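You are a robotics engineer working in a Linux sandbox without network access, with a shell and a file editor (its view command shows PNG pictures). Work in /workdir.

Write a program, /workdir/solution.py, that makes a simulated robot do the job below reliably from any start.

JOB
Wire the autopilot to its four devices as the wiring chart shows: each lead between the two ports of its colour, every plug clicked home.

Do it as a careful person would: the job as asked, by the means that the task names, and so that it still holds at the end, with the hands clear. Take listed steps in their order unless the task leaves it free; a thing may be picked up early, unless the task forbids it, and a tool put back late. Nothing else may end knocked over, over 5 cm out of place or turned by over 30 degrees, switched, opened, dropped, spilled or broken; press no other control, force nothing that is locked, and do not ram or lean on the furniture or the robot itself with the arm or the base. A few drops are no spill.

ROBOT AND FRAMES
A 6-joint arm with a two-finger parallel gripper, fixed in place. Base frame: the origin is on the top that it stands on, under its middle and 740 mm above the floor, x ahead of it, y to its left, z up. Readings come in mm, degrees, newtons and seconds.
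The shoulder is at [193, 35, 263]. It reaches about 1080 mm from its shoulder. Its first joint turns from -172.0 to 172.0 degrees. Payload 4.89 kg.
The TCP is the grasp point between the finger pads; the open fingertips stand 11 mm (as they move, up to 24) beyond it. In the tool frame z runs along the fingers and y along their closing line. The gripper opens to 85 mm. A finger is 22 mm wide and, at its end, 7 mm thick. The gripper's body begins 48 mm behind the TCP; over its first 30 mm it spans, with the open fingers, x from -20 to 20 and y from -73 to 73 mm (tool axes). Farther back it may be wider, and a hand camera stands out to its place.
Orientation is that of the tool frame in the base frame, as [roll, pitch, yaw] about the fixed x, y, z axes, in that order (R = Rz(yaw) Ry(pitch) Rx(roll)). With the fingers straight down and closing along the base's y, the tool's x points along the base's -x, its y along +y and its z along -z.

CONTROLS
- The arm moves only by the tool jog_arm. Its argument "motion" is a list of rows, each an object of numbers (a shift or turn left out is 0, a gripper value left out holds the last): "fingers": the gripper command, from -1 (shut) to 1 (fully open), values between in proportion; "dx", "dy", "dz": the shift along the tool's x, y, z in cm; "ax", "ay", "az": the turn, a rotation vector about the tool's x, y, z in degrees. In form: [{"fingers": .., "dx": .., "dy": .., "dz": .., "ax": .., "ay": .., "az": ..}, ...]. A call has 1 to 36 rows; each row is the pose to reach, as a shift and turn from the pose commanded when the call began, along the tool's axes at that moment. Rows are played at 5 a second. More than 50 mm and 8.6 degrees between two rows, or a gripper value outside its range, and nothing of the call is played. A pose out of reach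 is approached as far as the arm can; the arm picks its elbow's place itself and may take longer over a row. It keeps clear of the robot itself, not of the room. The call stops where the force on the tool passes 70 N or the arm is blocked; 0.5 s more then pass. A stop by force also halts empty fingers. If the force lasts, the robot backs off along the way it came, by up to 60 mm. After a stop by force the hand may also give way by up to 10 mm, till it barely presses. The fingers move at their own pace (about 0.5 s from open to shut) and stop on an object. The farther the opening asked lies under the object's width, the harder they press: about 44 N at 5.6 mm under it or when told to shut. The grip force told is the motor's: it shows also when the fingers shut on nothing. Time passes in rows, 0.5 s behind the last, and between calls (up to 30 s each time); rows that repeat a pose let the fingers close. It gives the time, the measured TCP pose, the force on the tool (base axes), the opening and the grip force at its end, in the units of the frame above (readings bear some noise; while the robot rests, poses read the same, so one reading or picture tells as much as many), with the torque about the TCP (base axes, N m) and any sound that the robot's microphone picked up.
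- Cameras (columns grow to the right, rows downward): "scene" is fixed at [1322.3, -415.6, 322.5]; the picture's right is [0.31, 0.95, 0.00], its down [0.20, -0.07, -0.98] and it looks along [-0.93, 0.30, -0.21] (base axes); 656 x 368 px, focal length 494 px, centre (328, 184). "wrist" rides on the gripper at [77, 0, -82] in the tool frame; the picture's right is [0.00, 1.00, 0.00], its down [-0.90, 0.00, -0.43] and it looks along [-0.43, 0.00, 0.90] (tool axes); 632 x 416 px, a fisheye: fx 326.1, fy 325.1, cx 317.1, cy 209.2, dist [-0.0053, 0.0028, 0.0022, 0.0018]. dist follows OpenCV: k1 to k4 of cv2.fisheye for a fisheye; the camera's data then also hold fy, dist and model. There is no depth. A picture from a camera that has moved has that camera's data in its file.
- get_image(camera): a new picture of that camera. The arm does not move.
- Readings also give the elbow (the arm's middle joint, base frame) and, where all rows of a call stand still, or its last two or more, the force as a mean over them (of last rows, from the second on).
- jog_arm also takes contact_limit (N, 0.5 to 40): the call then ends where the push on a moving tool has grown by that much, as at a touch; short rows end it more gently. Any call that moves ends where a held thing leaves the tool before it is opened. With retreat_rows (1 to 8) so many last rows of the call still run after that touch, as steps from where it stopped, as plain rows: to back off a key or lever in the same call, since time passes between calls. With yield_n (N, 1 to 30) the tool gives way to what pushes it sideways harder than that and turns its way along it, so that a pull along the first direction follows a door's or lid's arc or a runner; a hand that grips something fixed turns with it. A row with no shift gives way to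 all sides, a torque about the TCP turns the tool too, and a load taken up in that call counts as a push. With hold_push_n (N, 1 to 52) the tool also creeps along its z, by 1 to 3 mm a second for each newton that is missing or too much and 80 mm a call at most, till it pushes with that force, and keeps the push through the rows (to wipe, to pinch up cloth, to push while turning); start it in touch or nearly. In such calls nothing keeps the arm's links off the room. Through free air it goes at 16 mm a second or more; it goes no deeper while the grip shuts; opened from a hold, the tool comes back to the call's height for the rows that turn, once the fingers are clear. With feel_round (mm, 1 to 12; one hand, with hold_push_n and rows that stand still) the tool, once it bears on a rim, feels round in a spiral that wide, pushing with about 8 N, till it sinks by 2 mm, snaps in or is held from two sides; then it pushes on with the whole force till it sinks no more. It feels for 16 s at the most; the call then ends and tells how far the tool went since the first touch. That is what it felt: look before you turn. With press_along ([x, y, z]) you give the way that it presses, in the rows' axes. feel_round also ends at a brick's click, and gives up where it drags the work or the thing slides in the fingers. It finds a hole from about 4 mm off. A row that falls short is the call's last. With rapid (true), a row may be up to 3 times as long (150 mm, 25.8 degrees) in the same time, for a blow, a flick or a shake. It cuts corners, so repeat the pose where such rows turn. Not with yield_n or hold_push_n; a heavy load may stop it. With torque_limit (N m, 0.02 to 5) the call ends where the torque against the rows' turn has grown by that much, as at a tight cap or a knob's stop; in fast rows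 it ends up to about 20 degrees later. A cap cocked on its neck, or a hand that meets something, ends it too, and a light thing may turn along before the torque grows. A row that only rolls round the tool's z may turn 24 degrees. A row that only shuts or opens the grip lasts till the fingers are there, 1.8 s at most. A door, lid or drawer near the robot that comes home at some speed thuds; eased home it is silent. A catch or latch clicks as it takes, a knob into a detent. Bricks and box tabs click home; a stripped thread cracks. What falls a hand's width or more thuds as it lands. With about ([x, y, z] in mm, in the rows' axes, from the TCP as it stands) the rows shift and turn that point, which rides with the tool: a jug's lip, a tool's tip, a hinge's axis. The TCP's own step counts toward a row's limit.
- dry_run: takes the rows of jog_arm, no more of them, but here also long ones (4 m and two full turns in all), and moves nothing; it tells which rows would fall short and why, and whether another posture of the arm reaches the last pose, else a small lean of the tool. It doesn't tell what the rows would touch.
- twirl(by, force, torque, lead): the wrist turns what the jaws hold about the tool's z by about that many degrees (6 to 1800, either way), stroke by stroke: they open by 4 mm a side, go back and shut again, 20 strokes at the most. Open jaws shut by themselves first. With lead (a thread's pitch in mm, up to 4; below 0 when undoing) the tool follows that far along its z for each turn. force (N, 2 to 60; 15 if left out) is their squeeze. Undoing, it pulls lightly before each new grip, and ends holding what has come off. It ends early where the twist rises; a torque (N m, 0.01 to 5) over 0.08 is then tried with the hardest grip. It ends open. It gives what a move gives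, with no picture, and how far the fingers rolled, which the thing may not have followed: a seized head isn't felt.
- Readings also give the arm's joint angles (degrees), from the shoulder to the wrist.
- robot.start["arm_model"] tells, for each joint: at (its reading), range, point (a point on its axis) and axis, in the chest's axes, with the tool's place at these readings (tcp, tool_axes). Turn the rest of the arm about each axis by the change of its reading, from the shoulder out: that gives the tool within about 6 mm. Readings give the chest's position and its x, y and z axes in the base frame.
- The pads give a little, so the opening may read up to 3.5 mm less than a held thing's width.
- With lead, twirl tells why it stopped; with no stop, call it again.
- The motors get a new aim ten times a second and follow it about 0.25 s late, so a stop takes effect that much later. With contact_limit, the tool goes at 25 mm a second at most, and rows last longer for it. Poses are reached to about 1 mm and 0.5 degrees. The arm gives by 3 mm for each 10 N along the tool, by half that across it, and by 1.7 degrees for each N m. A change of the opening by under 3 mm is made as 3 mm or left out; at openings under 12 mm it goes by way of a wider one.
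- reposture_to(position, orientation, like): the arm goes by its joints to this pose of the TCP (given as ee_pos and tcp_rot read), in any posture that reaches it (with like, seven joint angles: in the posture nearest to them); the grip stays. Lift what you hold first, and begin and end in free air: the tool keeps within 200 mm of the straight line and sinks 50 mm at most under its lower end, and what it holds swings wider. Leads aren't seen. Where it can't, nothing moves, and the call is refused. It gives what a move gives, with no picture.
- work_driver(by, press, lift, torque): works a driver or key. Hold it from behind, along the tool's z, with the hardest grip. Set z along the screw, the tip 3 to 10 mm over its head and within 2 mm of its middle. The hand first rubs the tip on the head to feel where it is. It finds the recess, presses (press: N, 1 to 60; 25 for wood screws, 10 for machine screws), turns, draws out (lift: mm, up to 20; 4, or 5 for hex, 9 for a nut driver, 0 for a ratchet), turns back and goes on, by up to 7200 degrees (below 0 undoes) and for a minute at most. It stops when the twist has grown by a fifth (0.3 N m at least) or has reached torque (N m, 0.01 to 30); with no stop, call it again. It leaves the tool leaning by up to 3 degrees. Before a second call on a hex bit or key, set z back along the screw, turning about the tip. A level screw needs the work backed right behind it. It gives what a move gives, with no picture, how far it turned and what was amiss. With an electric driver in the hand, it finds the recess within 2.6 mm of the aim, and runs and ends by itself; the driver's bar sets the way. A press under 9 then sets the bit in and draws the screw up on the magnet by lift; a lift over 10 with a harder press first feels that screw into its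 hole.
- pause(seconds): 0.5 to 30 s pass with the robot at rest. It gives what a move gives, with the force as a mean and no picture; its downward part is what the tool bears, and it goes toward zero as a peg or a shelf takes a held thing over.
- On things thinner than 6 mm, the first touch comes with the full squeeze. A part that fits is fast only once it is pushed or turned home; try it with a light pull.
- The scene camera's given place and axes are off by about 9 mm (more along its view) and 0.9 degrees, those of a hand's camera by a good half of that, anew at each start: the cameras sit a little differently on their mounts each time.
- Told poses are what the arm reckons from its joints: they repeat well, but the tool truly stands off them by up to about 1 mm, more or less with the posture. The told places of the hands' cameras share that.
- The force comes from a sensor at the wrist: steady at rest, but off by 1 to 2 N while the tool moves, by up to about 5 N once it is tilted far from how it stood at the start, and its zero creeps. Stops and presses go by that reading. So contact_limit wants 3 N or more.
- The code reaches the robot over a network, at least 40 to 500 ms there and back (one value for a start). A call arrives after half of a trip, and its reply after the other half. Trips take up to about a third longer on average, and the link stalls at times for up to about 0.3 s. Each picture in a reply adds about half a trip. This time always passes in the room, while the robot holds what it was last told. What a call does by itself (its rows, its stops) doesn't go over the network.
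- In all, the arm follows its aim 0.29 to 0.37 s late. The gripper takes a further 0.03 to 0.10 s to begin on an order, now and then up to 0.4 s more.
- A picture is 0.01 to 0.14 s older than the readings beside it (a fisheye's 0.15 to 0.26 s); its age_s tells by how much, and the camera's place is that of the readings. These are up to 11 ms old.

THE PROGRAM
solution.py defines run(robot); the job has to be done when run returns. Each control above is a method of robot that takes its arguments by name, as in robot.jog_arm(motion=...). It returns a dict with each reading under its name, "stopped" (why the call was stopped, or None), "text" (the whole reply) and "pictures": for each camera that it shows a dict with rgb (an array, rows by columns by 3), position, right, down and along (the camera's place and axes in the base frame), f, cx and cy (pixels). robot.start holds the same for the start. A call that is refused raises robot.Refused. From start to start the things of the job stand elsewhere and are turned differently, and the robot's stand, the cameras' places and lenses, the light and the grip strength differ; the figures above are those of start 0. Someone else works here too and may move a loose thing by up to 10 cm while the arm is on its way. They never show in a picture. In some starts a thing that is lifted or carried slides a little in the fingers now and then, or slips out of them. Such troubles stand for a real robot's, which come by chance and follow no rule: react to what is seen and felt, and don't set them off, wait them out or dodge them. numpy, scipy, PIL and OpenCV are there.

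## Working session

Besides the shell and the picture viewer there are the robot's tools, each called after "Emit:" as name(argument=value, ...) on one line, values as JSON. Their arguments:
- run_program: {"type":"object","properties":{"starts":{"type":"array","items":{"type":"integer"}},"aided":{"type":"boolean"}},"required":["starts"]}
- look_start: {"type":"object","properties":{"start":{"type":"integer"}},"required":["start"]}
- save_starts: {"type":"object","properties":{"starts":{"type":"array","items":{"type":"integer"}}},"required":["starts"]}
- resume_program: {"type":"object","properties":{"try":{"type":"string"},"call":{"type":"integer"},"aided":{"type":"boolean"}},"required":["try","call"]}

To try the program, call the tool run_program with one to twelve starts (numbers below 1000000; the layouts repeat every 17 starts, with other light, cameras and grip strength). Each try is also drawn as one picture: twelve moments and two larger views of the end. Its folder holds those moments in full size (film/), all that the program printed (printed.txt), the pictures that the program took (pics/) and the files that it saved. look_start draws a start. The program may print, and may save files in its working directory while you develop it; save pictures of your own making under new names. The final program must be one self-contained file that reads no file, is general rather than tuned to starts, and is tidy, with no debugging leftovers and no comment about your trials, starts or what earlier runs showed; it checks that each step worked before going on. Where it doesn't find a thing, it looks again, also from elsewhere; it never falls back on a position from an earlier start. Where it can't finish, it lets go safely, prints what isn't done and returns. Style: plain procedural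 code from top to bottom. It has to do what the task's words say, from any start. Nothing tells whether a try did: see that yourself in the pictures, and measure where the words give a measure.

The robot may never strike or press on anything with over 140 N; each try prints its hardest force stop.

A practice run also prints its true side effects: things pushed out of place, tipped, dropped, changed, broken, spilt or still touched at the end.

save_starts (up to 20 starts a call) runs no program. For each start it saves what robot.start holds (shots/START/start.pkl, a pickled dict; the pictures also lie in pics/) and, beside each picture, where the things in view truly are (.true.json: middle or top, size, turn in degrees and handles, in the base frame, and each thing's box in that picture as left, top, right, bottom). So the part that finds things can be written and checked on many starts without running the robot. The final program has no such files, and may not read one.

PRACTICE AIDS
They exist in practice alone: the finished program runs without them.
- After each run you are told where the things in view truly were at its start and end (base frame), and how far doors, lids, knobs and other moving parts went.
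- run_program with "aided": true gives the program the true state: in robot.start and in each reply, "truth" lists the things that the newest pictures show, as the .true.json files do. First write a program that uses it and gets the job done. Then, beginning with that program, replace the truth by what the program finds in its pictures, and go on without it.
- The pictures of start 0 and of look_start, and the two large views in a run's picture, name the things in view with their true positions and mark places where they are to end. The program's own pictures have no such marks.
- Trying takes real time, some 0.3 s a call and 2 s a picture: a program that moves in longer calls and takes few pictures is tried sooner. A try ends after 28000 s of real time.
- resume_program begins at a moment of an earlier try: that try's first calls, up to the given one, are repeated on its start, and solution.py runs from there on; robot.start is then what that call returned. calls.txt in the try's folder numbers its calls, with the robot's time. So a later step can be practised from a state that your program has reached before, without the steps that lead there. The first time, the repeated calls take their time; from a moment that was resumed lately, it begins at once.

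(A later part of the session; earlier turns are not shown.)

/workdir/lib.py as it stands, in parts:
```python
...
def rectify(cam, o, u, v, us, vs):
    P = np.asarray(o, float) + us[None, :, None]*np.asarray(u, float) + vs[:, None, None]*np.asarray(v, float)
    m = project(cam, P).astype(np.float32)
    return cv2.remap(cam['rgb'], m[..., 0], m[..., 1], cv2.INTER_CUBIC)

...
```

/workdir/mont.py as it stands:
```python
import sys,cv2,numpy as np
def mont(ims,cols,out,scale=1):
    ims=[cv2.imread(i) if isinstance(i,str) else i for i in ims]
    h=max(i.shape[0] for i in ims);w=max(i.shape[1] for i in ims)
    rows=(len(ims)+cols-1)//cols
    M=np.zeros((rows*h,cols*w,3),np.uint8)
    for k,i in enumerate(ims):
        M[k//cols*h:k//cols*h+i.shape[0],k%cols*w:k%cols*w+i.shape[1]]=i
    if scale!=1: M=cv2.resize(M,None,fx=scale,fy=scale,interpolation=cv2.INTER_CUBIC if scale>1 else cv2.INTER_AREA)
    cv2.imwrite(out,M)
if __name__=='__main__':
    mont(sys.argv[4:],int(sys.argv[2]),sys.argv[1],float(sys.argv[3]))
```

View /workdir/tmp/a.png

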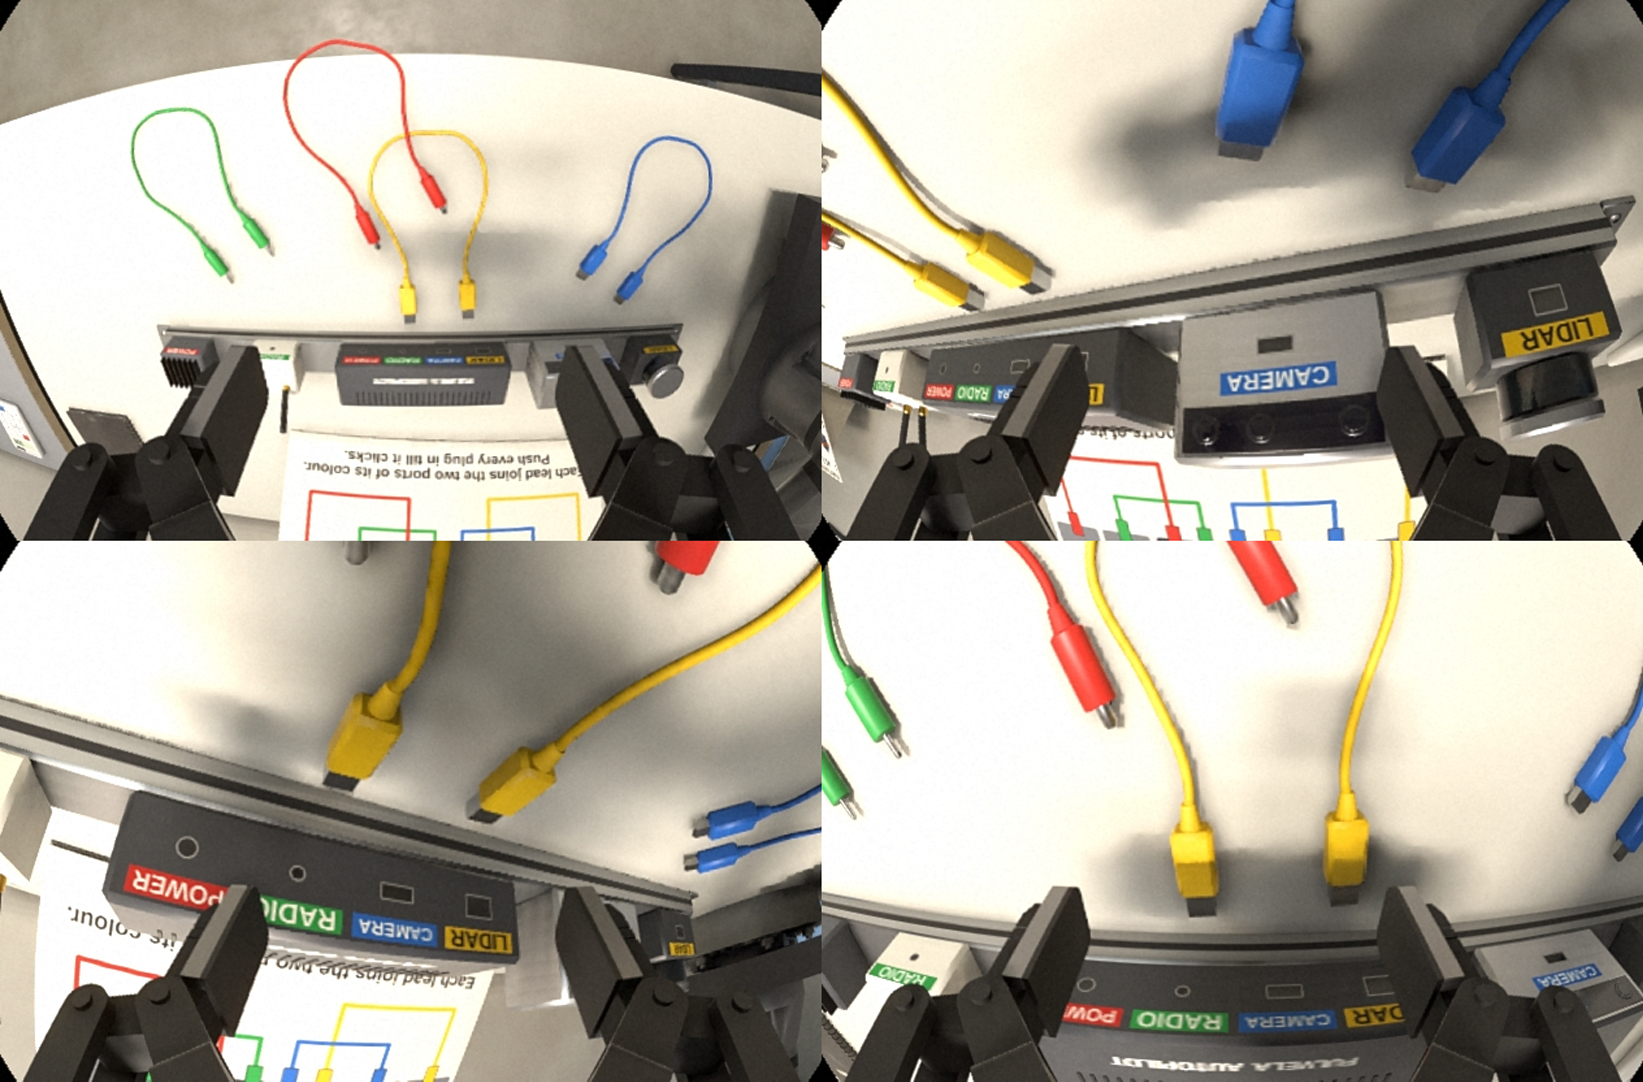

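```bash
mkdir -p /workdir/src && cd /workdir/src && cat > a_core.py <<'E'
"""Wire the autopilot to its four devices, plug by plug, with the wrist camera.

The rig is found by the coloured labels over its ports, which also serve to calibrate the camera.
From then on all places are in the rig's frame: the origin is on the table under the middle of the
port faces, x runs along the rail, y into the ports and z up.
A hand pose is [x, y, z, heading, tilt]: the fingers lean by tilt from straight down toward heading,
close across the heading, and carry the camera on their leading side.
"""
from types import SimpleNamespace

import cv2
import numpy as np
from scipy.optimize import least_squares
from scipy.spatial.transform import Rotation

# Plug bodies in mm; every body is BODY long, with a boot behind it and a metal tip before it.
PLUGS = {
    'yellow': dict(width=16, height=13, tip=13, round=False),
    'blue': dict(width=16, height=12, tip=9, round=False),
    'green': dict(width=13, height=13, tip=14, round=True),
    'red': dict(width=13, height=13, tip=10, round=True),
}
BODY = 30
BOOT = 10

# Ports from left to right: colour, device, place on the rail, width and height of the label's middle.
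PORTS = [dict(colour=colour, device=device, x=x, label_width=width, label_z=z)
         for colour, device, x, width, z in (
             ('yellow', 'lidar', -260, 44, 53.5), ('blue', 'camera', -155, 44, 53.5),
             ('yellow', 'autopilot', -60, 36, 55), ('blue', 'autopilot', -20, 36, 55),
             ('green', 'autopilot', 20, 36, 55), ('red', 'autopilot', 60, 36, 55),
             ('green', 'radio', 155, 44, 53.5), ('red', 'power', 260, 44, 53.5))]
PORT_Z = 40
LABEL_HEIGHT = 9

INTO_RIG = 90
UP = np.array([0., 0., 1.])

S = SimpleNamespace()


# ---------------------------------------------------------------- moving

def unit(heading):
    return np.array([np.cos(np.radians(heading)), np.sin(np.radians(heading)), 0.])


def wrapped(angle, middle=0):
    return (angle - middle + 180) % 360 - 180 + middle


def hand_axes(heading, tilt):
    ahead, sin, cos = unit(heading), np.sin(np.radians(tilt)), np.cos(np.radians(tilt))
    return np.column_stack([ahead * cos + UP * sin, np.cross(ahead, UP), ahead * sin - UP * cos])


def pose_of(place, axes):
    heading = wrapped(np.degrees(np.arctan2(axes[0, 1], -axes[1, 1])), 120)
    tilt = np.degrees(np.arctan2(axes[:, 2] @ unit(heading), -axes[2, 2]))
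    return np.array([*place, heading, tilt])


def shifted(pose, shift):
    return pose + [*shift, 0, 0]


def measured():
    """The place and the axes of the tool at the last reading."""
    turn = Rotation.from_euler('xyz', S.reply['tcp_rot'], degrees=True).as_matrix()
    return S.axes.T @ (np.array(S.reply['ee_pos']) - S.origin), S.axes.T @ turn


def aimed():
    return pose_of(*S.aim)


def force():
    return S.axes.T @ np.array(S.reply['wrist_force'])


def steps_through(way, step, turn):
    steps, last = [], aimed()
    for pose in way:
        change = np.asarray(pose, float) - last
        count = int(np.ceil(max(1, np.linalg.norm(change[:3]) / step, np.linalg.norm(change[3:]) / turn)))
        steps += [last + change * k / count for k in range(1, count + 1)]
        last = steps[-1]
    return steps


def rows_for(steps):
    place, axes = S.aim
    rows = []
    for pose in steps:
        shift = axes.T @ (pose[:3] - place) / 10
        turn = Rotation.from_matrix(axes.T @ hand_axes(*pose[3:])).as_rotvec(degrees=True)
        rows.append(dict(zip(('dx', 'dy', 'dz', 'ax', 'ay', 'az'), map(float, [*shift, *turn]))))
    return rows


def reachable(*way):
    steps = steps_through(way, 1000, 60)
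    return 'every row is in reach' in S.robot.dry_run(motion=rows_for(steps))['text']


def move(*way, step=35, rest=1, opening=None, **options):
    """Move through the given poses; tells whether the hand got to the last one."""
    steps = steps_through(way, step, 7)
    steps += [steps[-1]] * rest
    while steps:
        part, steps = steps[:36], steps[36:]
        rows = rows_for(part)
        if opening is not None:
            rows[0]['fingers'] = opening / 42.5 - 1
        S.reply = S.robot.jog_arm(motion=rows, **options)
        S.aim = part[-1][:3], hand_axes(*part[-1][3:])
        if S.reply['stopped'] or 'out of reach' in S.reply['text']:
            S.aim = measured()
            return False
    return True


def set_fingers(opening):
    move(aimed(), rest=3, opening=opening)
    return S.reply['grip_width']


# ---------------------------------------------------------------- seeing

def tints(rgb):
    """For each lead colour, how strongly each pixel shows it: about 1 on the colour itself, 0 on grey."""
    r, g, b = np.moveaxis(rgb.astype(np.float32), -1, 0)
    level = np.maximum(np.maximum(r, g), b) + 15
    return {'yellow': (np.minimum(r, g) - b - np.maximum(0, np.abs(r - g) - 0.3 * level)) / level / 0.55,
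            'blue': (b - np.maximum(r, g)) / level / 0.38,
            'green': (g - np.maximum(r, b)) / level / 0.42,
            'red': (r - np.maximum(g, b) - np.maximum(0, g - b)) / level / 0.58}


def placed(view, mount, origin, axes):
    """The view with its camera corrected by mount (shift, turn) and given in the frame origin, axes."""
    told = view['told']
    told_axes = np.column_stack([told['right'], told['down'], told['along']])
    turn = Rotation.from_rotvec(mount[3:], degrees=True).as_matrix()
    return dict(view, place=axes.T @ (told['position'] + told_axes @ mount[:3] - origin),
                axes=axes.T @ told_axes @ turn)


def look():
    told = S.robot.get_image(camera='wrist')['pictures']['wrist']
    return placed(dict(told=told, tints=tints(told['rgb'])), S.mount, S.origin, S.axes)


def fisheye_stretch(told, angle):
    return np.polyval([*told['dist'][::-1], 1], angle ** 2)


def project(view, points):
    told = view['told']
    x, y, z = np.moveaxis((points - view['place']) @ view['axes'], -1, 0)
    off = np.hypot(x, y) + 1e-9
    angle = np.arctan2(off, z)
    scale = angle * fisheye_stretch(told, angle) / off
    return np.stack([told['cx'] + told['f'] * scale * x, told['cy'] + told['fy'] * scale * y], -1)


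def on_level(view, pixels, z):
    """Where the rays through these pixels meet the level z."""
    told = view['told']
    x, y = (pixels[:, 0] - told['cx']) / told['f'], (pixels[:, 1] - told['cy']) / told['fy']
    off = np.hypot(x, y) + 1e-9
    angle = off / fisheye_stretch(told, off)
    rays = np.column_stack([x * np.sin(angle) / off, y * np.sin(angle) / off, np.cos(angle)]) @ view['axes'].T
    return view['place'] + rays * ((z - view['place'][2]) / np.minimum(rays[:, 2:], -1e-3))


def sample(view, points, colour):
    """The colour's tint at a grid of points."""
    pixels = project(view, points).astype(np.float32)
    return cv2.remap(view['tints'][colour], pixels[..., 0], pixels[..., 1], cv2.INTER_LINEAR)


def camera_pose(place, heading, tilt):
    """The hand pose that puts the camera at this place."""
    return np.array([*(np.asarray(place) - hand_axes(heading, tilt) @ [77, 0, -82]), heading, tilt])


# ---------------------------------------------------------------- plugs on the table

def table_map(view, xs, ys, z=7):
    """Soft masks of the four colours on the level z, as seen from above with one cell for each mm."""
    x, y = np.meshgrid(np.arange(*xs), np.arange(*ys))
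    points = np.stack([x, y, np.full(x.shape, z)], -1).astype(float)
    masks = {colour: np.clip((sample(view, points, colour) - 0.25) / 0.35, 0, 1) for colour in PLUGS}
    return dict(masks=masks, corner=np.array([xs[0], ys[0]]))


def plug_pattern(colour, heading):
    """Weights of a plug's body, of its boot and of the bare table around them."""
    y, x = np.mgrid[-32:33, -32:33]
    ahead = unit(heading)
    along, across = x * ahead[0] + y * ahead[1], np.abs(y * ahead[0] - x * ahead[1])
    half = PLUGS[colour]['width'] / 2
    body = (np.abs(along) < BODY / 2) & (across < half - 0.5)
    boot = (along < -BODY / 2) & (along > -BODY / 2 - BOOT - 4) & (across < 3)
    around = ((np.abs(along) < BODY / 2 + 9) & (across < half + 6)
              & ~((np.abs(along) < BODY / 2 + 1) & (across < half + 1)) & ~((along < 0) & (across < 5)))
    return [(part / part.sum()).astype(np.float32) for part in (body, boot, around)]


def spot_plugs(table, colour):
    """Plugs of this colour in a table map, the clearest first."""
    own = table['masks'][colour]
    hidden = np.max([mask for other, mask in table['masks'].items() if other != colour], axis=0)
    maybe = np.maximum(own, 0.5 * hidden)
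    thick = cv2.blur(own, (11, 11))
    found = []
    while thick.max() > 0.55 and len(found) < 12:
        row, column = np.unravel_index(thick.argmax(), thick.shape)
        own_near, maybe_near = (cv2.getRectSubPix(mask, (97, 97), (int(column), int(row))) for mask in (own, maybe))
        best = dict(score=-1)
        for heading in range(0, 360, 6):
            body, boot, around = plug_pattern(colour, heading)
            score = (cv2.matchTemplate(maybe_near, 0.8 * body + 0.2 * boot, cv2.TM_CCORR)
                     - cv2.matchTemplate(own_near, around, cv2.TM_CCORR))
            _, top, _, cell = cv2.minMaxLoc(score)
            if top > best['score']:
                middle = table['corner'] + [column, row] + cell - 16
                best = dict(score=top, colour=colour, heading=wrapped(heading, 120), pitch=0,
                            middle=np.array([*middle, PLUGS[colour]['height'] / 2]))
        cv2.circle(thick, (int(column), int(row)), 14, 0, -1)
        found.append(best)
    plugs = []
    for plug in sorted(found, key=lambda plug: -plug['score']):
        if plug['score'] > 0.55 and all(np.linalg.norm(plug['middle'] - other['middle']) > 13 for other in plugs):
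            plugs.append(plug)
    return plugs
E
cat > b_rig.py <<'E'


# ---------------------------------------------------------------- finding the rig

def find_leads():
    """Sweep the bench from high up; gives the middle of the plugs and the way they point."""
    start = aimed()
    move([*start[:2], max(start[2], 380), *start[3:]], opening=85)
    sightings, plugs = [], []
    for azimuth in (-25, -45, -5, -65, 15, -85, 35, -105, 55, -125, 75):
        place = 560 * unit(azimuth) + 460 * UP
        pose = camera_pose(place, azimuth + 90, 25)
        if not (reachable(pose) and move(pose, rest=3)):
            continue
        x, y = place[:2].astype(int)
        table = table_map(look(), (x - 480, x + 480), (y - 480, y + 480))
        seen = [plug for colour in PLUGS for plug in spot_plugs(table, colour)]
        # Only what lies on the table is at the same place in two views; the chart's drawings are not.
        for plug in seen:
            if any(same_plug(plug, other) for other in sightings) and not any(same_plug(plug, other) for other in plugs):
                plugs.append(plug)
        sightings += seen
        if len(plugs) >= 6:
            break
    if len(plugs) < 2:
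        return None
    way = sum(unit(plug['heading']) for plug in plugs)
    return np.mean([plug['middle'] for plug in plugs], axis=0), np.degrees(np.arctan2(way[1], way[0]))


def same_plug(one, other):
    return one['colour'] == other['colour'] and np.linalg.norm(one['middle'] - other['middle']) < 22


def spot_rig(view):
    """Match coloured patches to the row of labels; gives the rig's x, y and turn, or None."""
    patches = {}
    for colour in PLUGS:
        mask = cv2.morphologyEx((view['tints'][colour] > 0.35).astype(np.uint8), cv2.MORPH_CLOSE, np.ones((3, 5)))
        _, _, stats, middles = cv2.connectedComponentsWithStats(mask)
        area = stats[:, cv2.CC_STAT_AREA]
        places = on_level(view, middles[(area > 12) & (area < 1500)], 54)
        patches[colour] = places[:, 0] + 1j * places[:, 1]
    if min(map(len, patches.values())) == 0:
        return None
    best, least = None, 2.5
    for k, left in enumerate(PORTS):
        for right in PORTS[k + 1:]:
            if right['x'] - left['x'] < 200:
                continue
            for a in patches[left['colour']]:
                for b in patches[right['colour']]:
                    along = (b - a) / (right['x'] - left['x'])
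                    if abs(abs(along) - 1) > 0.1:
                        continue
                    middle = a - along * left['x']
                    misses = sum(min(1, (np.abs(patches[port['colour']] - middle - along * port['x']).min() / 12) ** 2)
                                 for port in PORTS)
                    if misses < least:
                        best, least = np.array([middle.real, middle.imag, np.degrees(np.angle(along))]), misses
    return best


def label_middle(port):
    return np.array([port['x'], 0, port['label_z']])


def measure_label(view, port):
    """The middle of the port's label on the plane of the faces, or None if it is not seen whole."""
    cell = 0.25
    x, z = np.meshgrid(np.arange(-42, 42.1, cell), np.arange(-20, 20.1, cell))
    tint = sample(view, label_middle(port) + np.stack([x, 0 * x, z], -1), port['colour'])
    level = np.percentile(tint, 98)
    if level < 0.45:
        return None
    mask = cv2.morphologyEx((tint > level / 2).astype(np.uint8), cv2.MORPH_CLOSE, np.ones((13, 25)))
    outlines, _ = cv2.findContours(mask, cv2.RETR_EXTERNAL, cv2.CHAIN_APPROX_NONE)
    outline = cv2.convexHull(max(outlines, key=cv2.contourArea))
    moments = cv2.moments(outline)
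    width = np.ptp(outline[..., 0]) * cell
    height = moments['m00'] * cell ** 2 / max(width, 1)
    if abs(width / port['label_width'] - 1) > 0.09 or abs(height - LABEL_HEIGHT) > 2.5:
        return None
    return label_middle(port) + [x.min() + moments['m10'] / moments['m00'] * cell, 0,
                                 z.min() + moments['m01'] / moments['m00'] * cell]


def rig_frame(rig):
    return np.array([rig[0], rig[1], 0.]), Rotation.from_euler('z', rig[2], degrees=True).as_matrix()


def fit_rig(views, rig, mount):
    """Fit the rig's place and the camera's place on its mount to the labels in the views."""
    sightings = []
    for view in views:
        view = placed(view, mount, *rig_frame(rig))
        labels = [(port, measure_label(view, port)) for port in PORTS]
        pairs = [(label_middle(port), project(view, seen)) for port, seen in labels if seen is not None]
        if pairs:
            sightings.append((view, *map(np.array, zip(*pairs))))

    def misses(guess):
        parts = [(project(placed(view, guess[3:], *rig_frame(guess[:3])), points) - pixels).ravel()
                 for view, points, pixels in sightings]
        return np.concatenate([*parts, 0.3 * guess[3:] / [5, 5, 8, 0.6, 0.6, 0.6]])

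    fit = least_squares(misses, np.concatenate([rig, mount]), loss='soft_l1', f_scale=0.5)
    count = sum(len(points) for _, points, _ in sightings)
    return fit.x[:3], fit.x[3:], count, np.sqrt(np.mean(fit.fun ** 2))


def use_frame(rig):
    place, axes = S.origin + S.axes @ S.aim[0], S.axes @ S.aim[1]
    S.origin, S.axes = rig_frame(rig)
    S.aim = S.axes.T @ (place - S.origin), S.axes.T @ axes


def find_rig():
    """Find the rig, calibrate the camera on it and change to its frame; tells whether that worked."""
    leads = find_leads()
    if leads is None:
        return False
    middle, heading = leads
    rig = None
    for turn, back, height in ((0, 150, 280), (-30, 150, 280), (30, 150, 280), (0, 70, 270), (0, 240, 300),
                               (-60, 120, 300), (60, 120, 300)):
        way = wrapped(heading + turn, 120)
        pose = camera_pose([*(middle - back * unit(way))[:2], height], way, 55)
        if reachable(pose) and move(pose, rest=3):
            views = [look()]
            rig = spot_rig(views[0])
            if rig is not None:
                break
    if rig is None:
        return False
    use_frame(rig)
    for x, y, z, heading, tilt in ((0, -190, 190, 90, 65), (-110, -140, 170, 120, 55), (-150, -130, 170, 90, 45),
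                                   (-90, -110, 170, 55, 40), (20, -150, 160, 90, 72), (90, -110, 170, 125, 40),
                                   (110, -140, 170, 60, 55), (190, -110, 170, 90, 35), (0, -110, 190, 90, 20)):
        pose = camera_pose([x, y, z], heading, tilt)
        if reachable(pose) and move(pose, rest=3):
            views.append(look())
            rig, S.mount, _, _ = fit_rig(views, rig, S.mount)
            use_frame(rig)
    rig, S.mount, count, miss = fit_rig(views[1:], rig, S.mount)
    use_frame(rig)
    print(f'rig at {np.round(rig, 1)}, from {count} label sightings that agree to {miss:.2f} px')
    return count >= 16 and miss < 1.5
E
cat > z_dev.py <<'E'


# ---- development wrapper
import pickle as _pk
class _Proxy:
    def __init__(s, robot):
        s._r = robot; s.start = robot.start; s.Refused = robot.Refused; s.log = [('start', {}, robot.start, None)]
    def __getattr__(s, name):
        f = getattr(s._r, name)
        def g(**k):
            r = f(**k)
            q = dict(r)
            if q.get('pictures'):
                q['pictures'] = {n: {a: b for a, b in c.items() if a != 'rgb'} | {'png': cv2.imencode('.png', c['rgb'])[1]} for n, c in q['pictures'].items()}
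            import sys
            st = []; fr = sys._getframe(1)
            while fr and fr.f_code.co_name != 'run': st.append(fr.f_code.co_name); fr = fr.f_back
            s.log.append((name, k, q, dict(origin=getattr(S, 'origin', None), axes=getattr(S, 'axes', None), mount=getattr(S, 'mount', None), stack=st[::-1])))
            return r
        return g
_run = run
def run(robot):
    p = _Proxy(robot)
    try:
        _run(p)
    finally:
        _pk.dump(p.log[1:], open('log.pkl', 'wb'))
E
cat > x_cal.py <<'E'
def run(robot):
    S.robot, S.reply = robot, robot.start
    S.origin, S.axes, S.mount = np.zeros(3), np.eye(3), np.zeros(6)
    S.aim = measured()
    print(find_rig(), S.mount.round(2), S.reply['clock'])
    move(camera_pose([0,-150,330],90,28),rest=3); look()
E
cat a_core.py b_rig.py x_cal.py z_dev.py > ../solution.py
```

```text
(no output)
```

Emit:
run_program(starts=[2,11], aided=true)

```text
start 2: the program ran to its end; ended at 49 s after 39 calls; force stops 0; side effects: none; picture: runs/012_start2/film.png
truly, at the start (base frame, mm): yellow lead middle [338.0, -432.0, 3.0]; yellow plug middle [382.0, -332.0, 7.0], turned -39.0 degrees; yellow plug middle [428.0, -370.0, 7.0], turned -39.0 degrees; blue lead middle [120.0, -367.0, 3.0]; blue plug middle [169.0, -271.0, 6.0], turned -43.0 degrees; blue plug middle [213.0, -312.0, 6.0], turned -43.0 degrees; green lead middle [461.0, -609.0, 4.0]; green plug middle [534.0, -515.0, 7.0], turned -49.0 degrees; green plug middle [548.0, -566.0, 7.0], turned -45.0 degrees; red lead middle [425.0, -566.0, 4.0]; red plug middle [429.0, -459.0, 7.0], turned -19.0 degrees; red plug middle [487.0, -476.0, 7.0], turned -16.0 degrees
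truly, at the end (base frame, mm): yellow lead middle [338.0, -432.0, 3.0]; yellow plug middle [382.0, -332.0, 7.0], turned -39.0 degrees; yellow plug middle [428.0, -370.0, 7.0], turned -39.0 degrees; blue lead middle [120.0, -367.0, 3.0]; blue plug middle [169.0, -271.0, 6.0], turned -43.0 degrees; blue plug middle [213.0, -312.0, 6.0], turned -43.0 degrees; green lead middle [461.0, -609.0, 4.0]; green plug middle [534.0, -515.0, 7.0], turned -49.0 degrees; green plug middle [548.0, -566.0, 7.0], turned -45.0 degrees; red lead middle [425.0, -566.0, 4.0]; red plug middle [429.0, -459.0, 7.0], turned -19.0 degrees; red plug middle [487.0, -476.0, 7.0], turned -16.0 degrees; wiring chart middle [529.0, -139.0, 133.0], turned -36.0 degrees
rig at [ 434.7 -328.3  -45. ], from 42 label sightings that agree to 0.54 px
True [ 1.4   7.11 -9.87 -0.03  0.21 -0.14] 46.0

start 11: the program ran to its end; ended at 62 s after 42 calls; force stops 0; side effects: none; picture: runs/012_start11/film.png
truly, at the start (base frame, mm): yellow lead middle [444.0, -233.0, 3.0]; yellow plug middle [465.0, -126.0, 7.0], turned -27.0 degrees; yellow plug middle [519.0, -153.0, 7.0], turned -27.0 degrees; blue lead middle [285.0, -205.0, 3.0]; blue plug middle [318.0, -103.0, 6.0], turned -34.0 degrees; blue plug middle [368.0, -136.0, 6.0], turned -34.0 degrees; green lead middle [735.0, -202.0, 4.0]; green plug middle [696.0, -98.0, 6.0], turned 8.0 degrees; green plug middle [754.0, -94.0, 7.0], turned 4.0 degrees; red lead middle [633.0, -176.0, 3.0]; red plug middle [591.0, -77.0, 7.0], turned 6.0 degrees; red plug middle [650.0, -70.0, 7.0], turned 7.0 degrees; wiring chart middle [451.0, 173.0, 133.0], turned 1.0 degrees
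truly, at the end (base frame, mm): yellow lead middle [444.0, -233.0, 3.0]; yellow plug middle [465.0, -126.0, 7.0], turned -27.0 degrees; yellow plug middle [519.0, -153.0, 7.0], turned -27.0 degrees; blue lead middle [285.0, -205.0, 3.0]; blue plug middle [318.0, -103.0, 6.0], turned -34.0 degrees; blue plug middle [368.0, -136.0, 6.0], turned -34.0 degrees; green lead middle [735.0, -202.0, 4.0]; green plug middle [696.0, -98.0, 6.0], turned 8.0 degrees; green plug middle [754.0, -94.0, 7.0], turned 4.0 degrees; red lead middle [633.0, -176.0, 3.0]; red plug middle [591.0, -77.0, 7.0], turned 6.0 degrees; red plug middle [650.0, -70.0, 7.0], turned 7.0 degrees; wiring chart middle [451.0, 173.0, 133.0], turned 1.0 degrees
rig at [540.4 -24.4   0. ], from 44 label sightings that agree to 0.84 px
True [ -4.55   0.53 -14.32  -0.18   0.2    0.38] 58.2
```

```bash
cd /workdir && cat > off.py <<'E'
import pickle, glob, numpy as np, cv2, os, sys
from mont import mont
np.set_printoptions(precision=2,suppress=True,linewidth=200)
for f in ('a_core','b_rig','c_plan','d_work'):
    if os.path.exists(f'/workdir/src/{f}.py'): exec(open(f'/workdir/src/{f}.py').read())
def load(run):
    L=pickle.load(open(f'/workdir/runs/{run}/log.pkl','rb')); V=[]; last=None
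    for i,(name,k,r,m) in enumerate(L):
        if name=='get_image':
            c=r['pictures'][k['camera']]; c['rgb']=cv2.imdecode(c['png'],1)
            if k['camera']=='wrist':
                v=placed(dict(told=c),m['mount'],m['origin'],m['axes']); v.update(truth=r.get('truth'),meta=m,i=i,reply=last); V.append(v)
        elif 'ee_pos' in r: last=r
    return L,V
def tinted(v):
    if 'tints' not in v: v['tints']=tints(v['told']['rgb'])
    return v
def bgr(v): return v['told']['rgb'][...,::-1].copy()
def true_plugs(v):
    m=v['meta']; out=[]
    for t in v['truth'] or []:
        if 'plug' in t['name']:
            c=t['name'].split()[0]; yaw=np.degrees(np.arctan2(m['axes'][1,0],m['axes'][0,0])); h=t['yaw']+90-yaw
            out.append(dict(colour=c,heading=h,middle=m['axes'].T@(np.array(t['centre'])-m['origin'])+unit(h)*(10-PLUGS[c]['tip'])/2,tilt=t.get('tilt')))
    return out
E
cat > t12.py <<'E'
from off import *
L,V=load('012_start11'); m=V[-1]['meta']
ims=[]
for v in V:
    v=placed(tinted(v),m['mount'],m['origin'],m['axes']); im=bgr(v); out=[]
    for p in PORTS:
        s=measure_label(v,p)
        if s is not None:
            d=s-label_middle(p); out.append(f"{p['x']}:{d[0]:.1f},{d[2]:.1f}"); u=project(v,s); cv2.circle(im,u.round().astype(int),2,(255,0,255),-1)
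    print(v['place'],out); ims.append(im)
mont(ims,4,'tmp/a.png',0.75)
E
python t12.py
```

```text
[ -36.82 -210.53  472.72] []
[-147.09 -368.24  471.94] ['-155:0.0,-0.4']
[ 13.33 -23.32 471.92] []
[ -37.94 -227.82  291.  ] ['-155:-0.3,0.1', '-60:-0.0,0.0', '155:-0.1,0.1']
[  -0.88 -200.69  199.73] ['-155:-0.3,-0.0', '-60:-0.2,0.1', '-20:-0.1,0.1', '20:-0.2,0.1', '60:-0.2,0.0', '155:-0.2,0.2', '260:0.0,0.0']
[-105.55 -145.33  180.4 ] ['-260:-0.5,-0.3', '-155:-0.2,0.0', '-60:-0.0,0.2', '-20:0.1,0.3', '20:-0.9,0.0']
[-154.43 -133.51  181.64] ['-260:-0.4,-0.2', '-155:-0.4,-0.1', '-60:-0.0,0.1', '-20:-0.0,0.2', '20:0.1,0.0']
[ -96.36 -109.91  182.7 ] ['-155:-0.2,-0.1', '-60:0.1,-0.1', '-20:0.1,0.1', '20:-2.8,-0.9']
[  15.65 -158.31  168.47] ['-155:-0.1,0.2', '-60:-0.1,0.2', '-20:-0.1,0.4', '20:-0.1,0.1', '60:-0.0,0.2', '155:-0.0,0.2', '260:0.2,0.2']
[  88.59 -114.83  181.74] ['-20:3.7,-1.3', '20:-0.0,-0.4', '60:0.1,-0.3', '155:0.6,-0.2']
[ 103.61 -142.72  180.3 ] ['-20:0.0,0.1', '20:-0.2,-0.1', '60:-0.1,-0.1', '155:-0.2,0.0', '260:0.1,-0.2']
[ 185.43 -111.1   181.94] ['-20:0.8,-0.1', '20:0.2,-0.1', '60:0.1,-0.1', '155:0.1,-0.0', '260:0.2,0.0']
[  -3.67 -108.48  202.  ] ['-155:0.4,0.1', '155:0.8,-0.0']
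[  -4.69 -150.22  342.07] ['-155:-0.3,-0.6', '155:0.6,-1.1']
```

View /workdir/tmp/a.png

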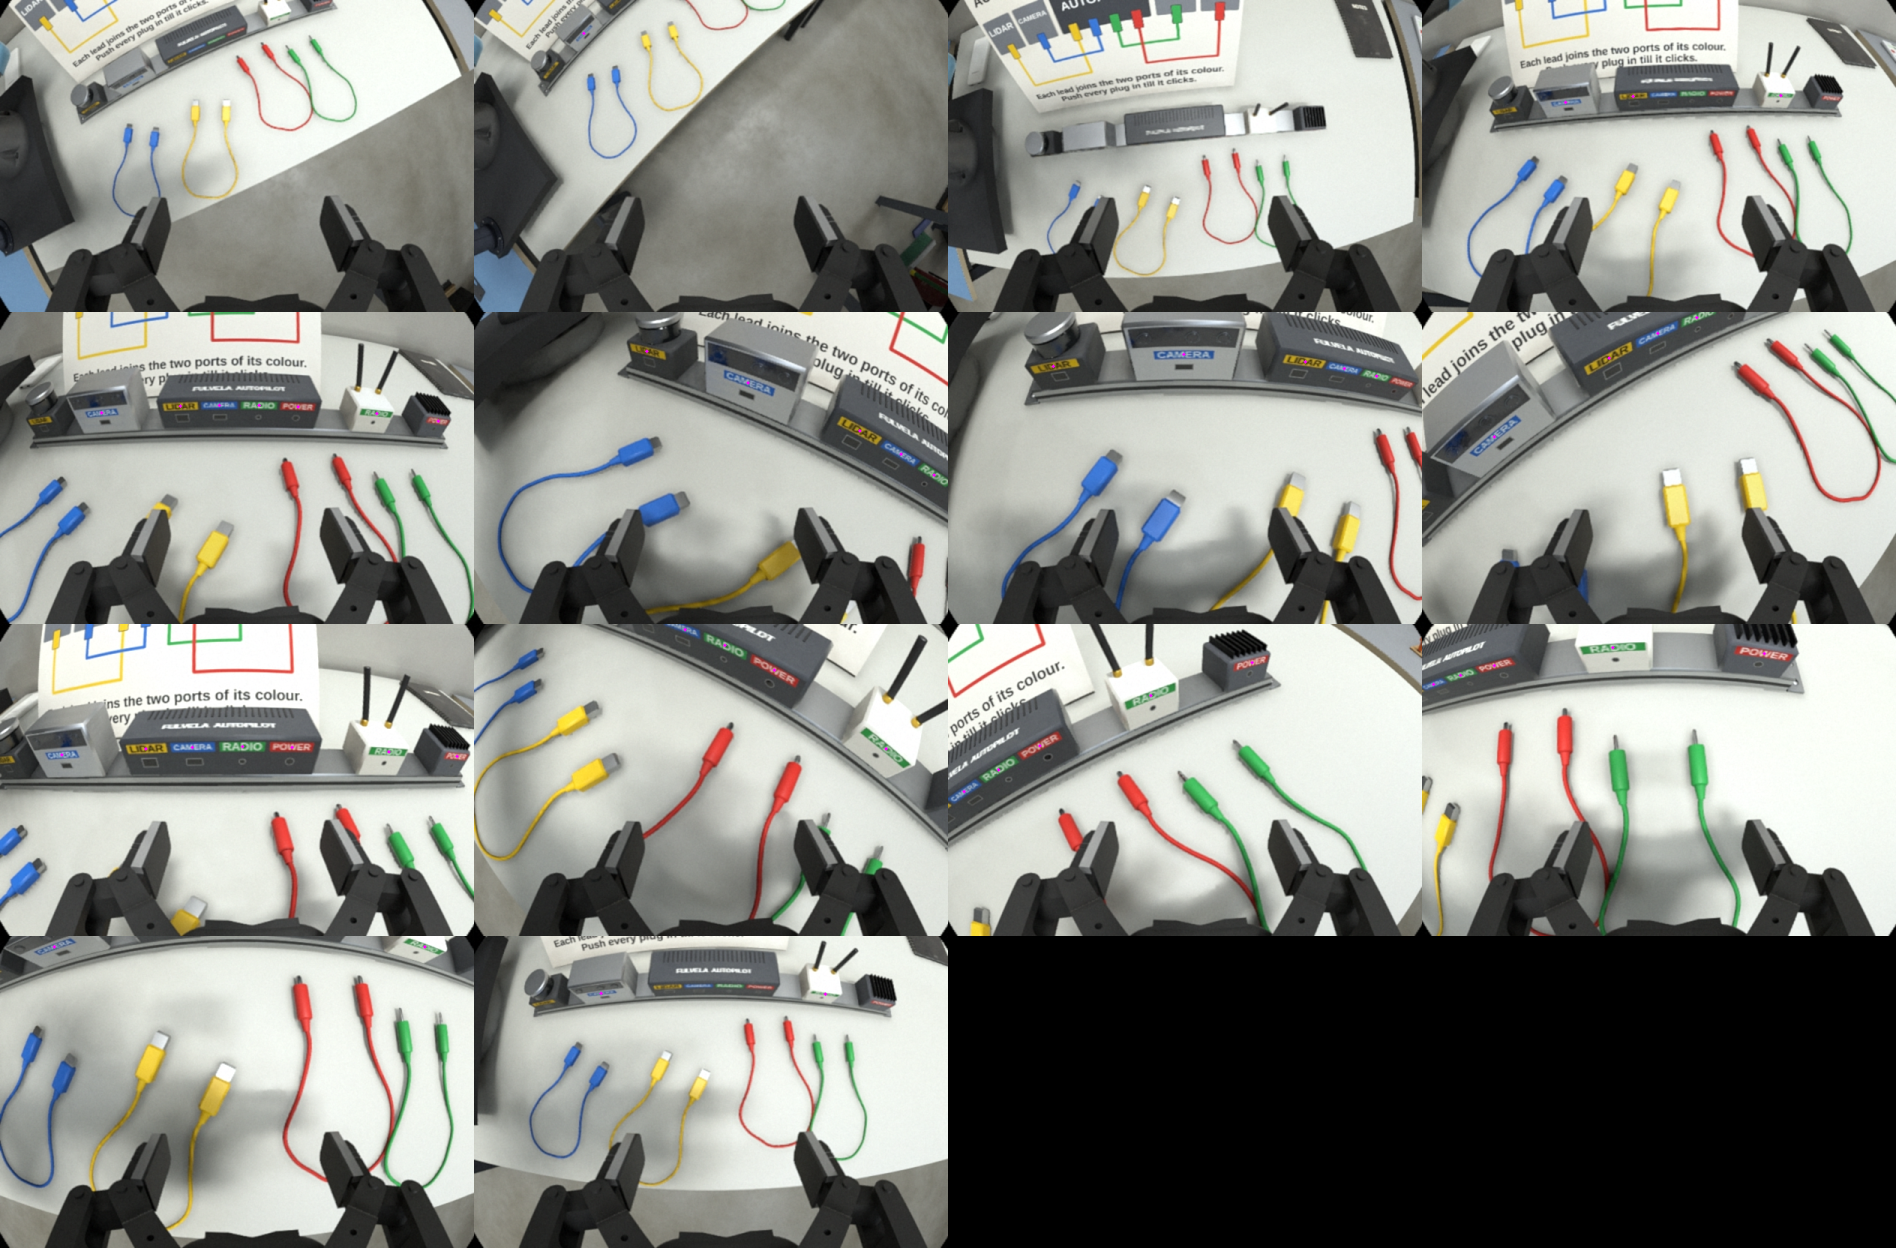

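```bash
cd /workdir && python - <<'E'
s=open('src/b_rig.py').read()
s=s.replace("""    cell = 0.25
    x, z""","""    cell = 0.25
    corners = [[side * (port['label_width'] / 2 + 3), 0, rise] for side in (-1, 1) for rise in (-8, 8)]
    if not in_picture(view, label_middle(port) + corners):
        return None
    x, z""")
s=s.replace("""((0, -190, 190, 90, 65), (-110, -140, 170, 120, 55), (-150, -130, 170, 90, 45),
                                   (-90, -110, 170, 55, 40), (20, -150, 160, 90, 72), (90, -110, 170, 125, 40),
                                   (110, -140, 170, 60, 55), (190, -110, 170, 90, 35), (0, -110, 190, 90, 20)):""",
"""((0, -190, 190, 90, 65), (-110, -140, 170, 120, 58), (-170, -110, 170, 90, 42),
                                   (-110, -110, 170, 55, 52), (0, -150, 160, 90, 72), (0, -100, 170, 90, 38),
                                   (110, -110, 170, 125, 52), (110, -140, 170, 60, 58), (190, -100, 170, 90, 38)):""")
open('src/b_rig.py','w').write(s)
s=open('src/a_core.py').read()
s=s.replace('''def on_level(''','''def in_picture(view, points):
    pixels = project(view, points)
    size = np.array(view['told']['rgb'].shape[1::-1])
    return bool(np.all((pixels > 1) & (pixels < size - 2)) and np.linalg.norm(pixels - size / 2, axis=-1).max() < 335)


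def on_level(''')
s+='''

def plug_axes(plug):
    """Columns: toward the tip, to the left, up."""
    ahead = unit(plug['heading']) * np.cos(np.radians(plug['pitch'])) + UP * np.sin(np.radians(plug['pitch']))
    left = unit(plug['heading'] + 90)
    return np.column_stack([ahead, left, np.cross(ahead, left)])


def plug_solids(colour):
    """Corner points of the body and of the boot, in the plug's axes."""
    kind = PLUGS[colour]
    angles = np.radians(np.arange(0, 360, 15))
    ring = np.column_stack([0 * angles, np.cos(angles), np.sin(angles)])
    if kind['round']:
        body = np.concatenate([ring * kind['width'] / 2 + [end * BODY / 2, 0, 0] for end in (-1, 1)])
    else:
        signs = np.array([[a, b, c] for a in (-1, 1) for b in (-1, 1) for c in (-1, 1)])
        half = np.array([BODY, kind['width'], kind['height']]) / 2
        body = np.concatenate([signs * (half - 1.5 * (1 - axis)) for axis in np.eye(3)])
    return body, np.concatenate([ring * 4.2 - [BODY / 2, 0, 0], ring * 2.8 - [BODY / 2 + BOOT, 0, 0]])


def outside(view, plug, pixels):
    """How many pixels each of these lies outside the plug's outline; below 0 inside."""
    axes, distances = plug_axes(plug), []
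    for solid in plug_solids(plug['colour']):
        corners = project(view, plug['middle'] + solid @ axes.T)
        corners = corners[cv2.convexHull(corners.astype(np.float32), returnPoints=False)[:, 0]]
        normals = (np.roll(corners, -1, axis=0) - corners) @ [[0, -1], [1, 0]]
        normals /= np.linalg.norm(normals, axis=1, keepdims=True) + 1e-9
        distances.append((pixels @ normals.T - np.sum(corners * normals, axis=1)).max(axis=1))
    return np.minimum(*distances)


def changed(plug, change):
    return dict(plug, middle=plug['middle'] + plug_axes(plug) @ change[:3],
                heading=plug['heading'] + change[3], pitch=plug['pitch'] + change[4])


def edge_pixels(view, plug, band):
    """The pixels near the plug's outline that no other lead hides, and how much of its colour each shows."""
    middle = project(view, plug['middle'])
    per_mm = view['told']['f'] / np.linalg.norm(plug['middle'] - view['place'])
    rows, columns = np.indices(view['told']['rgb'].shape[:2])
    cord = project(view, plug['middle'] - (BODY / 2 + BOOT + 5) * plug_axes(plug)[:, 0])
    others = np.max([tint for colour, tint in view['tints'].items() if colour != plug['colour']], axis=0)
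    usable = ((np.hypot(columns - middle[0], rows - middle[1]) < 30 * per_mm)
              & (np.hypot(columns - cord[0], rows - cord[1]) > 8 * per_mm)
              & (cv2.dilate(others, np.ones((3, 3))) < 0.4))
    pixels = np.column_stack([columns[usable], rows[usable]]).astype(float)
    tint, distance = view['tints'][plug['colour']][usable], outside(view, plug, pixels)
    level = max(0.6, np.percentile(tint[distance < 0], 70)) if np.any(distance < 0) else 1
    near = np.abs(distance) < band * per_mm
    return pixels[near], np.clip((tint[near] / level - 0.2) / 0.6, 0, 1)


def fit_plug(plug, views, leeway):
    """Fit the plug's outline to the views. leeway: how far it may be off along, across, up, in heading and pitch.

    The result's 'misfit' is the share of the pixels near the outline that disagree.
    """
    guess = np.zeros(6)
    for band, softness in ((7, 6), (4, 3), (2.5, 2)):
        edges = [(view, *edge_pixels(view, changed(plug, guess), band)) for view in views]

        def misses(trial):
            parts = [0.5 - 0.5 * np.tanh((outside(view, changed(plug, trial), pixels) - trial[5]) * 2 / softness) - shown
                     for view, pixels, shown in edges]
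            return np.concatenate([*parts, 2 * trial / [*leeway, 0.5]])

        fit = least_squares(misses, guess, loss='linear', diff_step=None, xtol=1e-3, ftol=1e-4, max_nfev=15)
        guess = fit.x
    wrong = np.abs(fit.fun[:-6]) > 0.6
    return dict(changed(plug, guess), misfit=wrong.mean() if len(wrong) > 50 else 1, swell=guess[5])
'''
open('src/a_core.py','w').write(s)
E
cat > t13.py <<'E'
from off import *
import time
for run in ('012_start11','012_start2'):
  L,V=load(run); m=V[-1]['meta']
  V=[placed(tinted(v),m['mount'],m['origin'],m['axes'])|{'meta':m} for v in V]
  t=time.time(); T=table_map(V[-1],(-450,450),(-330,20)); P=[p for c in PLUGS for p in spot_plugs(T,c)]; print(time.time()-t)
  tr=true_plugs(V[-1])
  for p in P:
    q=min((q for q in tr if q['colour']==p['colour']),key=lambda q:np.linalg.norm(q['middle']-p['middle']))
    vs=[v for v in V[3:-1] if in_picture(v,p['middle']) and project(v,p['middle'])[1]<220 and np.linalg.norm(v['place']-p['middle'])<260][-2:]
    t=time.time(); f=fit_plug(p,vs,[10,10,3,20,8]) if vs else dict(p,misfit=9,swell=0)
    print(p['colour'],round(p['score'],2),p['middle']-q['middle'],round(wrapped(p['heading']-q['heading']),1),'|',len(vs),f['middle']-q['middle'],f['middle'][2].round(2),np.array([wrapped(f['heading']-q['heading']),f['pitch'],f['misfit'],f['swell'],time.time()-t]))
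# rail
import lib
ims=[]
for v in (V[4],V[8],V[12],V[-1]):
    c=dict(v['told'],position=v['place'],right=v['axes'][:,0],down=v['axes'][:,1],along=v['axes'][:,2])
    im=lib.rectify(c,[0,0,0],[1,0,0],[0,-1,0],np.arange(-100,-60,.125),np.arange(-40,40,.125))[...,::-1].copy(); im[::80,:40]=(255,0,255); im[320]=(0,0,255); cv2.putText(im,str(v['place'].round()),(5,20),0,.6,(0,0,255),2); ims.append(im)
mont(ims,4,'tmp/a.png')
E
python t13.py
```

```text
2.497792959213257
yellow 0.96 [ 0.08 -0.12 -0.5 ] 3.0 | 2 [ 0.24 -0.41 -0.45] 6.55 [-0.06  1.21  0.01 -0.36  0.25]
yellow 0.96 [ 0.08 -0.11 -0.5 ] 3.0 | 2 [ 0.02 -0.9   0.06] 7.06 [-0.06  1.17  0.02 -0.25  0.25]
blue 0.91 [ 0.12 -0.87  0.  ] -2.0 | 1 [-1.65 -1.08 -1.26] 4.74 [-2.    3.4   0.01 -0.39  0.11]
blue 0.85 [0.12 0.12 0.  ] 4.0 | 2 [ 0.01  0.6  -0.45] 5.55 [-1.32  2.58  0.01 -0.38  0.44]
green 0.96 [0.12 0.54 0.5 ] -2.0 | 2 [ 0.31 -0.01  1.66] 7.66 [-0.2   0.44  0.   -0.25  0.26]
green 0.92 [ 1.26  0.56 -0.5 ] -4.0 | 2 [ 0.87  0.23 -0.62] 6.38 [-0.64 -0.22  0.   -0.31  0.24]
red 0.97 [ 0.4   1.56 -0.5 ] -1.0 | 2 [1.04 0.02 0.64] 7.64 [-0.2   0.33  0.   -0.43  0.25]
red 0.97 [ 0.4   0.56 -0.5 ] 0.0 | 2 [ 0.75 -0.09  0.38] 7.38 [ 0.12  0.76  0.   -0.36  0.19]
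2.212109327316284
yellow 0.97 [-1.51  0.37 -0.5 ] 0.0 | 2 [-1.06 -0.55 -0.58] 6.42 [-0.21  0.28  0.   -0.26  0.19]
yellow 0.96 [-0.91  0.76 -0.5 ] 0.0 | 2 [-0.41 -0.77  0.09] 7.09 [-0.35  0.8   0.   -0.2   0.17]
blue 0.9 [-2.63 -1.35  0.  ] 4.0 | 0 [-2.63 -1.35  0.  ] 6.0 [4.04 0.   9.   0.   0.  ]
blue 0.85 [-1.52 -1.27  0.  ] 4.0 | 0 [-1.52 -1.27  0.  ] 6.0 [4.04 0.   9.   0.   0.  ]
green 0.93 [-0.08  0.96 -0.5 ] -2.0 | 2 [-0.47  0.04 -0.86] 6.14 [-0.51 -1.    0.   -0.3   0.23]
green 0.9 [-0.17  0.16 -0.5 ] 0.0 | 2 [ 0.35 -0.14 -1.42] 5.58 [-1.15 -1.21  0.   -0.16  0.29]
red 0.97 [-1.41 -0.42 -0.5 ] 1.0 | 2 [-0.55 -0.24  0.08] 7.08 [-0.23  0.08  0.   -0.49  0.21]
red 0.95 [-0.35 -0.47 -0.5 ] -2.0 | 2 [ 0.47 -0.88 -0.53] 6.47 [ 0.16 -0.06  0.   -0.34  0.18]
```

View /workdir/tmp/a.png

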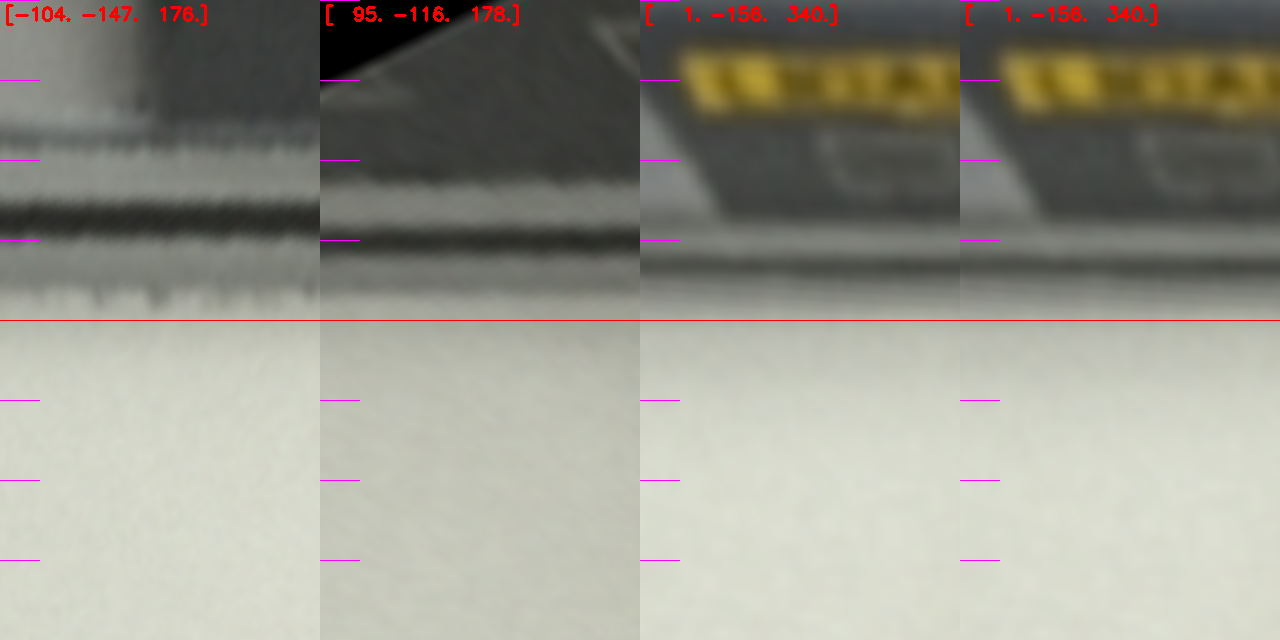

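```bash
cd /workdir && python - <<'E'
import re
home=None
for l in open('runs/011_start0/printed.txt'):
    if l.startswith('home'): home=[float(x) for x in re.findall(r'-?\d+\.?\d*',l)]; print('\nhome',home); continue
    m=re.match(r'go \[(.*?)\] (\S+) \[(.*?)\] \[(.*?)\] F \[(.*?)\] M \[(.*?)\] w (\S+) (\S+) (.*)',l)
    if m and home:
        c=[float(x) for x in m[1].split()]; p=eval(m[3]); F=eval(m[5])
        if abs(c[0]-home[0])<1 and abs(c[2]-home[2])<1: print(f"{c[1]-home[1]:.0f}/{p[1]-home[1]:.1f}:{F[1]:.0f}{'S' if 'snap' in m[9] else ''}",end=' ')
E
```

```text
home [280.0, -48.05516199, 61.26898986]
-17/-17.5:0 -16/-15.3:1 -14/-14.4:1 -13/-12.2:0 -11/-10.9:-1 -10/-10.5:-2 -8/-9.5:-4 -7/-8.7:-6 -5/-6.6:-4 -4/-6.1:-6 -2/-5.6:-9 -1/-4.9:-11 1/-4.3:-14 2/-4.2:-15 4/-0.0:-11S 5/0.1:-13 7/0.2:-18 8/0.3:-21 10/0.4:-24 11/0.7:-29 13/0.7:-32 14/0.8:-35 1/-0.0:-3 1/0.8:1 
home [520.2, -48.05516199, 61.76898986]
-13/-13.2:0 -12/-12.4:1 -10/-9.8:1 -9/-9.0:0 -7/-7.6:-2 -6/-6.9:-4 -4/-6.4:-6 -3/-5.1:-7 -1/-4.1:-10 0/-3.8:-12 2/-0.4:-8S 3/0.3:-10 5/0.4:-13 6/0.5:-16 8/0.7:-21 9/0.8:-24 11/0.9:-27 12/1.0:-33 1/0.3:-3 1/0.3:0 
home [560.2, -48.05516199, 61.26898986]
-18/-18.3:0 -17/-17.3:0 -15/-15.3:0 -14/-14.1:0 -12/-12.6:-1 -11/-11.8:-3 -9/-10.7:-4 -8/-8.2:-2 -6/-7.5:-4 -5/-7.0:-5 -3/-6.3:-8 -2/-5.7:-10 -0/-5.3:-13 1/-1.7:-8S 3/-0.6:-8 4/-0.5:-13 6/-0.4:-17 7/-0.4:-20 9/-0.2:-26 10/-0.2:-29 12/0.2:-31 13/1.5:-33 1/1.0:1 1/0.6:1 
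home [800.1, -48.05516199, 61.26898986]
-14/-16.1:-5 -13/-14.8:-4 -11/-14.3:-7 -10/-13.1:-7 -8/-12.6:-9 -7/-11.9:-12 -5/-11.3:-14 -4/-7.4:-8S -2/-7.3:-12 -1/-7.2:-15 1/-7.2:-17 2/-7.1:-22 4/-7.0:-24 5/-6.9:-26 7/-6.1:-29 8/-5.3:-30 10/-3.8:-30 11/-3.4:-32 -3/-4.1:-1 -3/-4.0:1 
```

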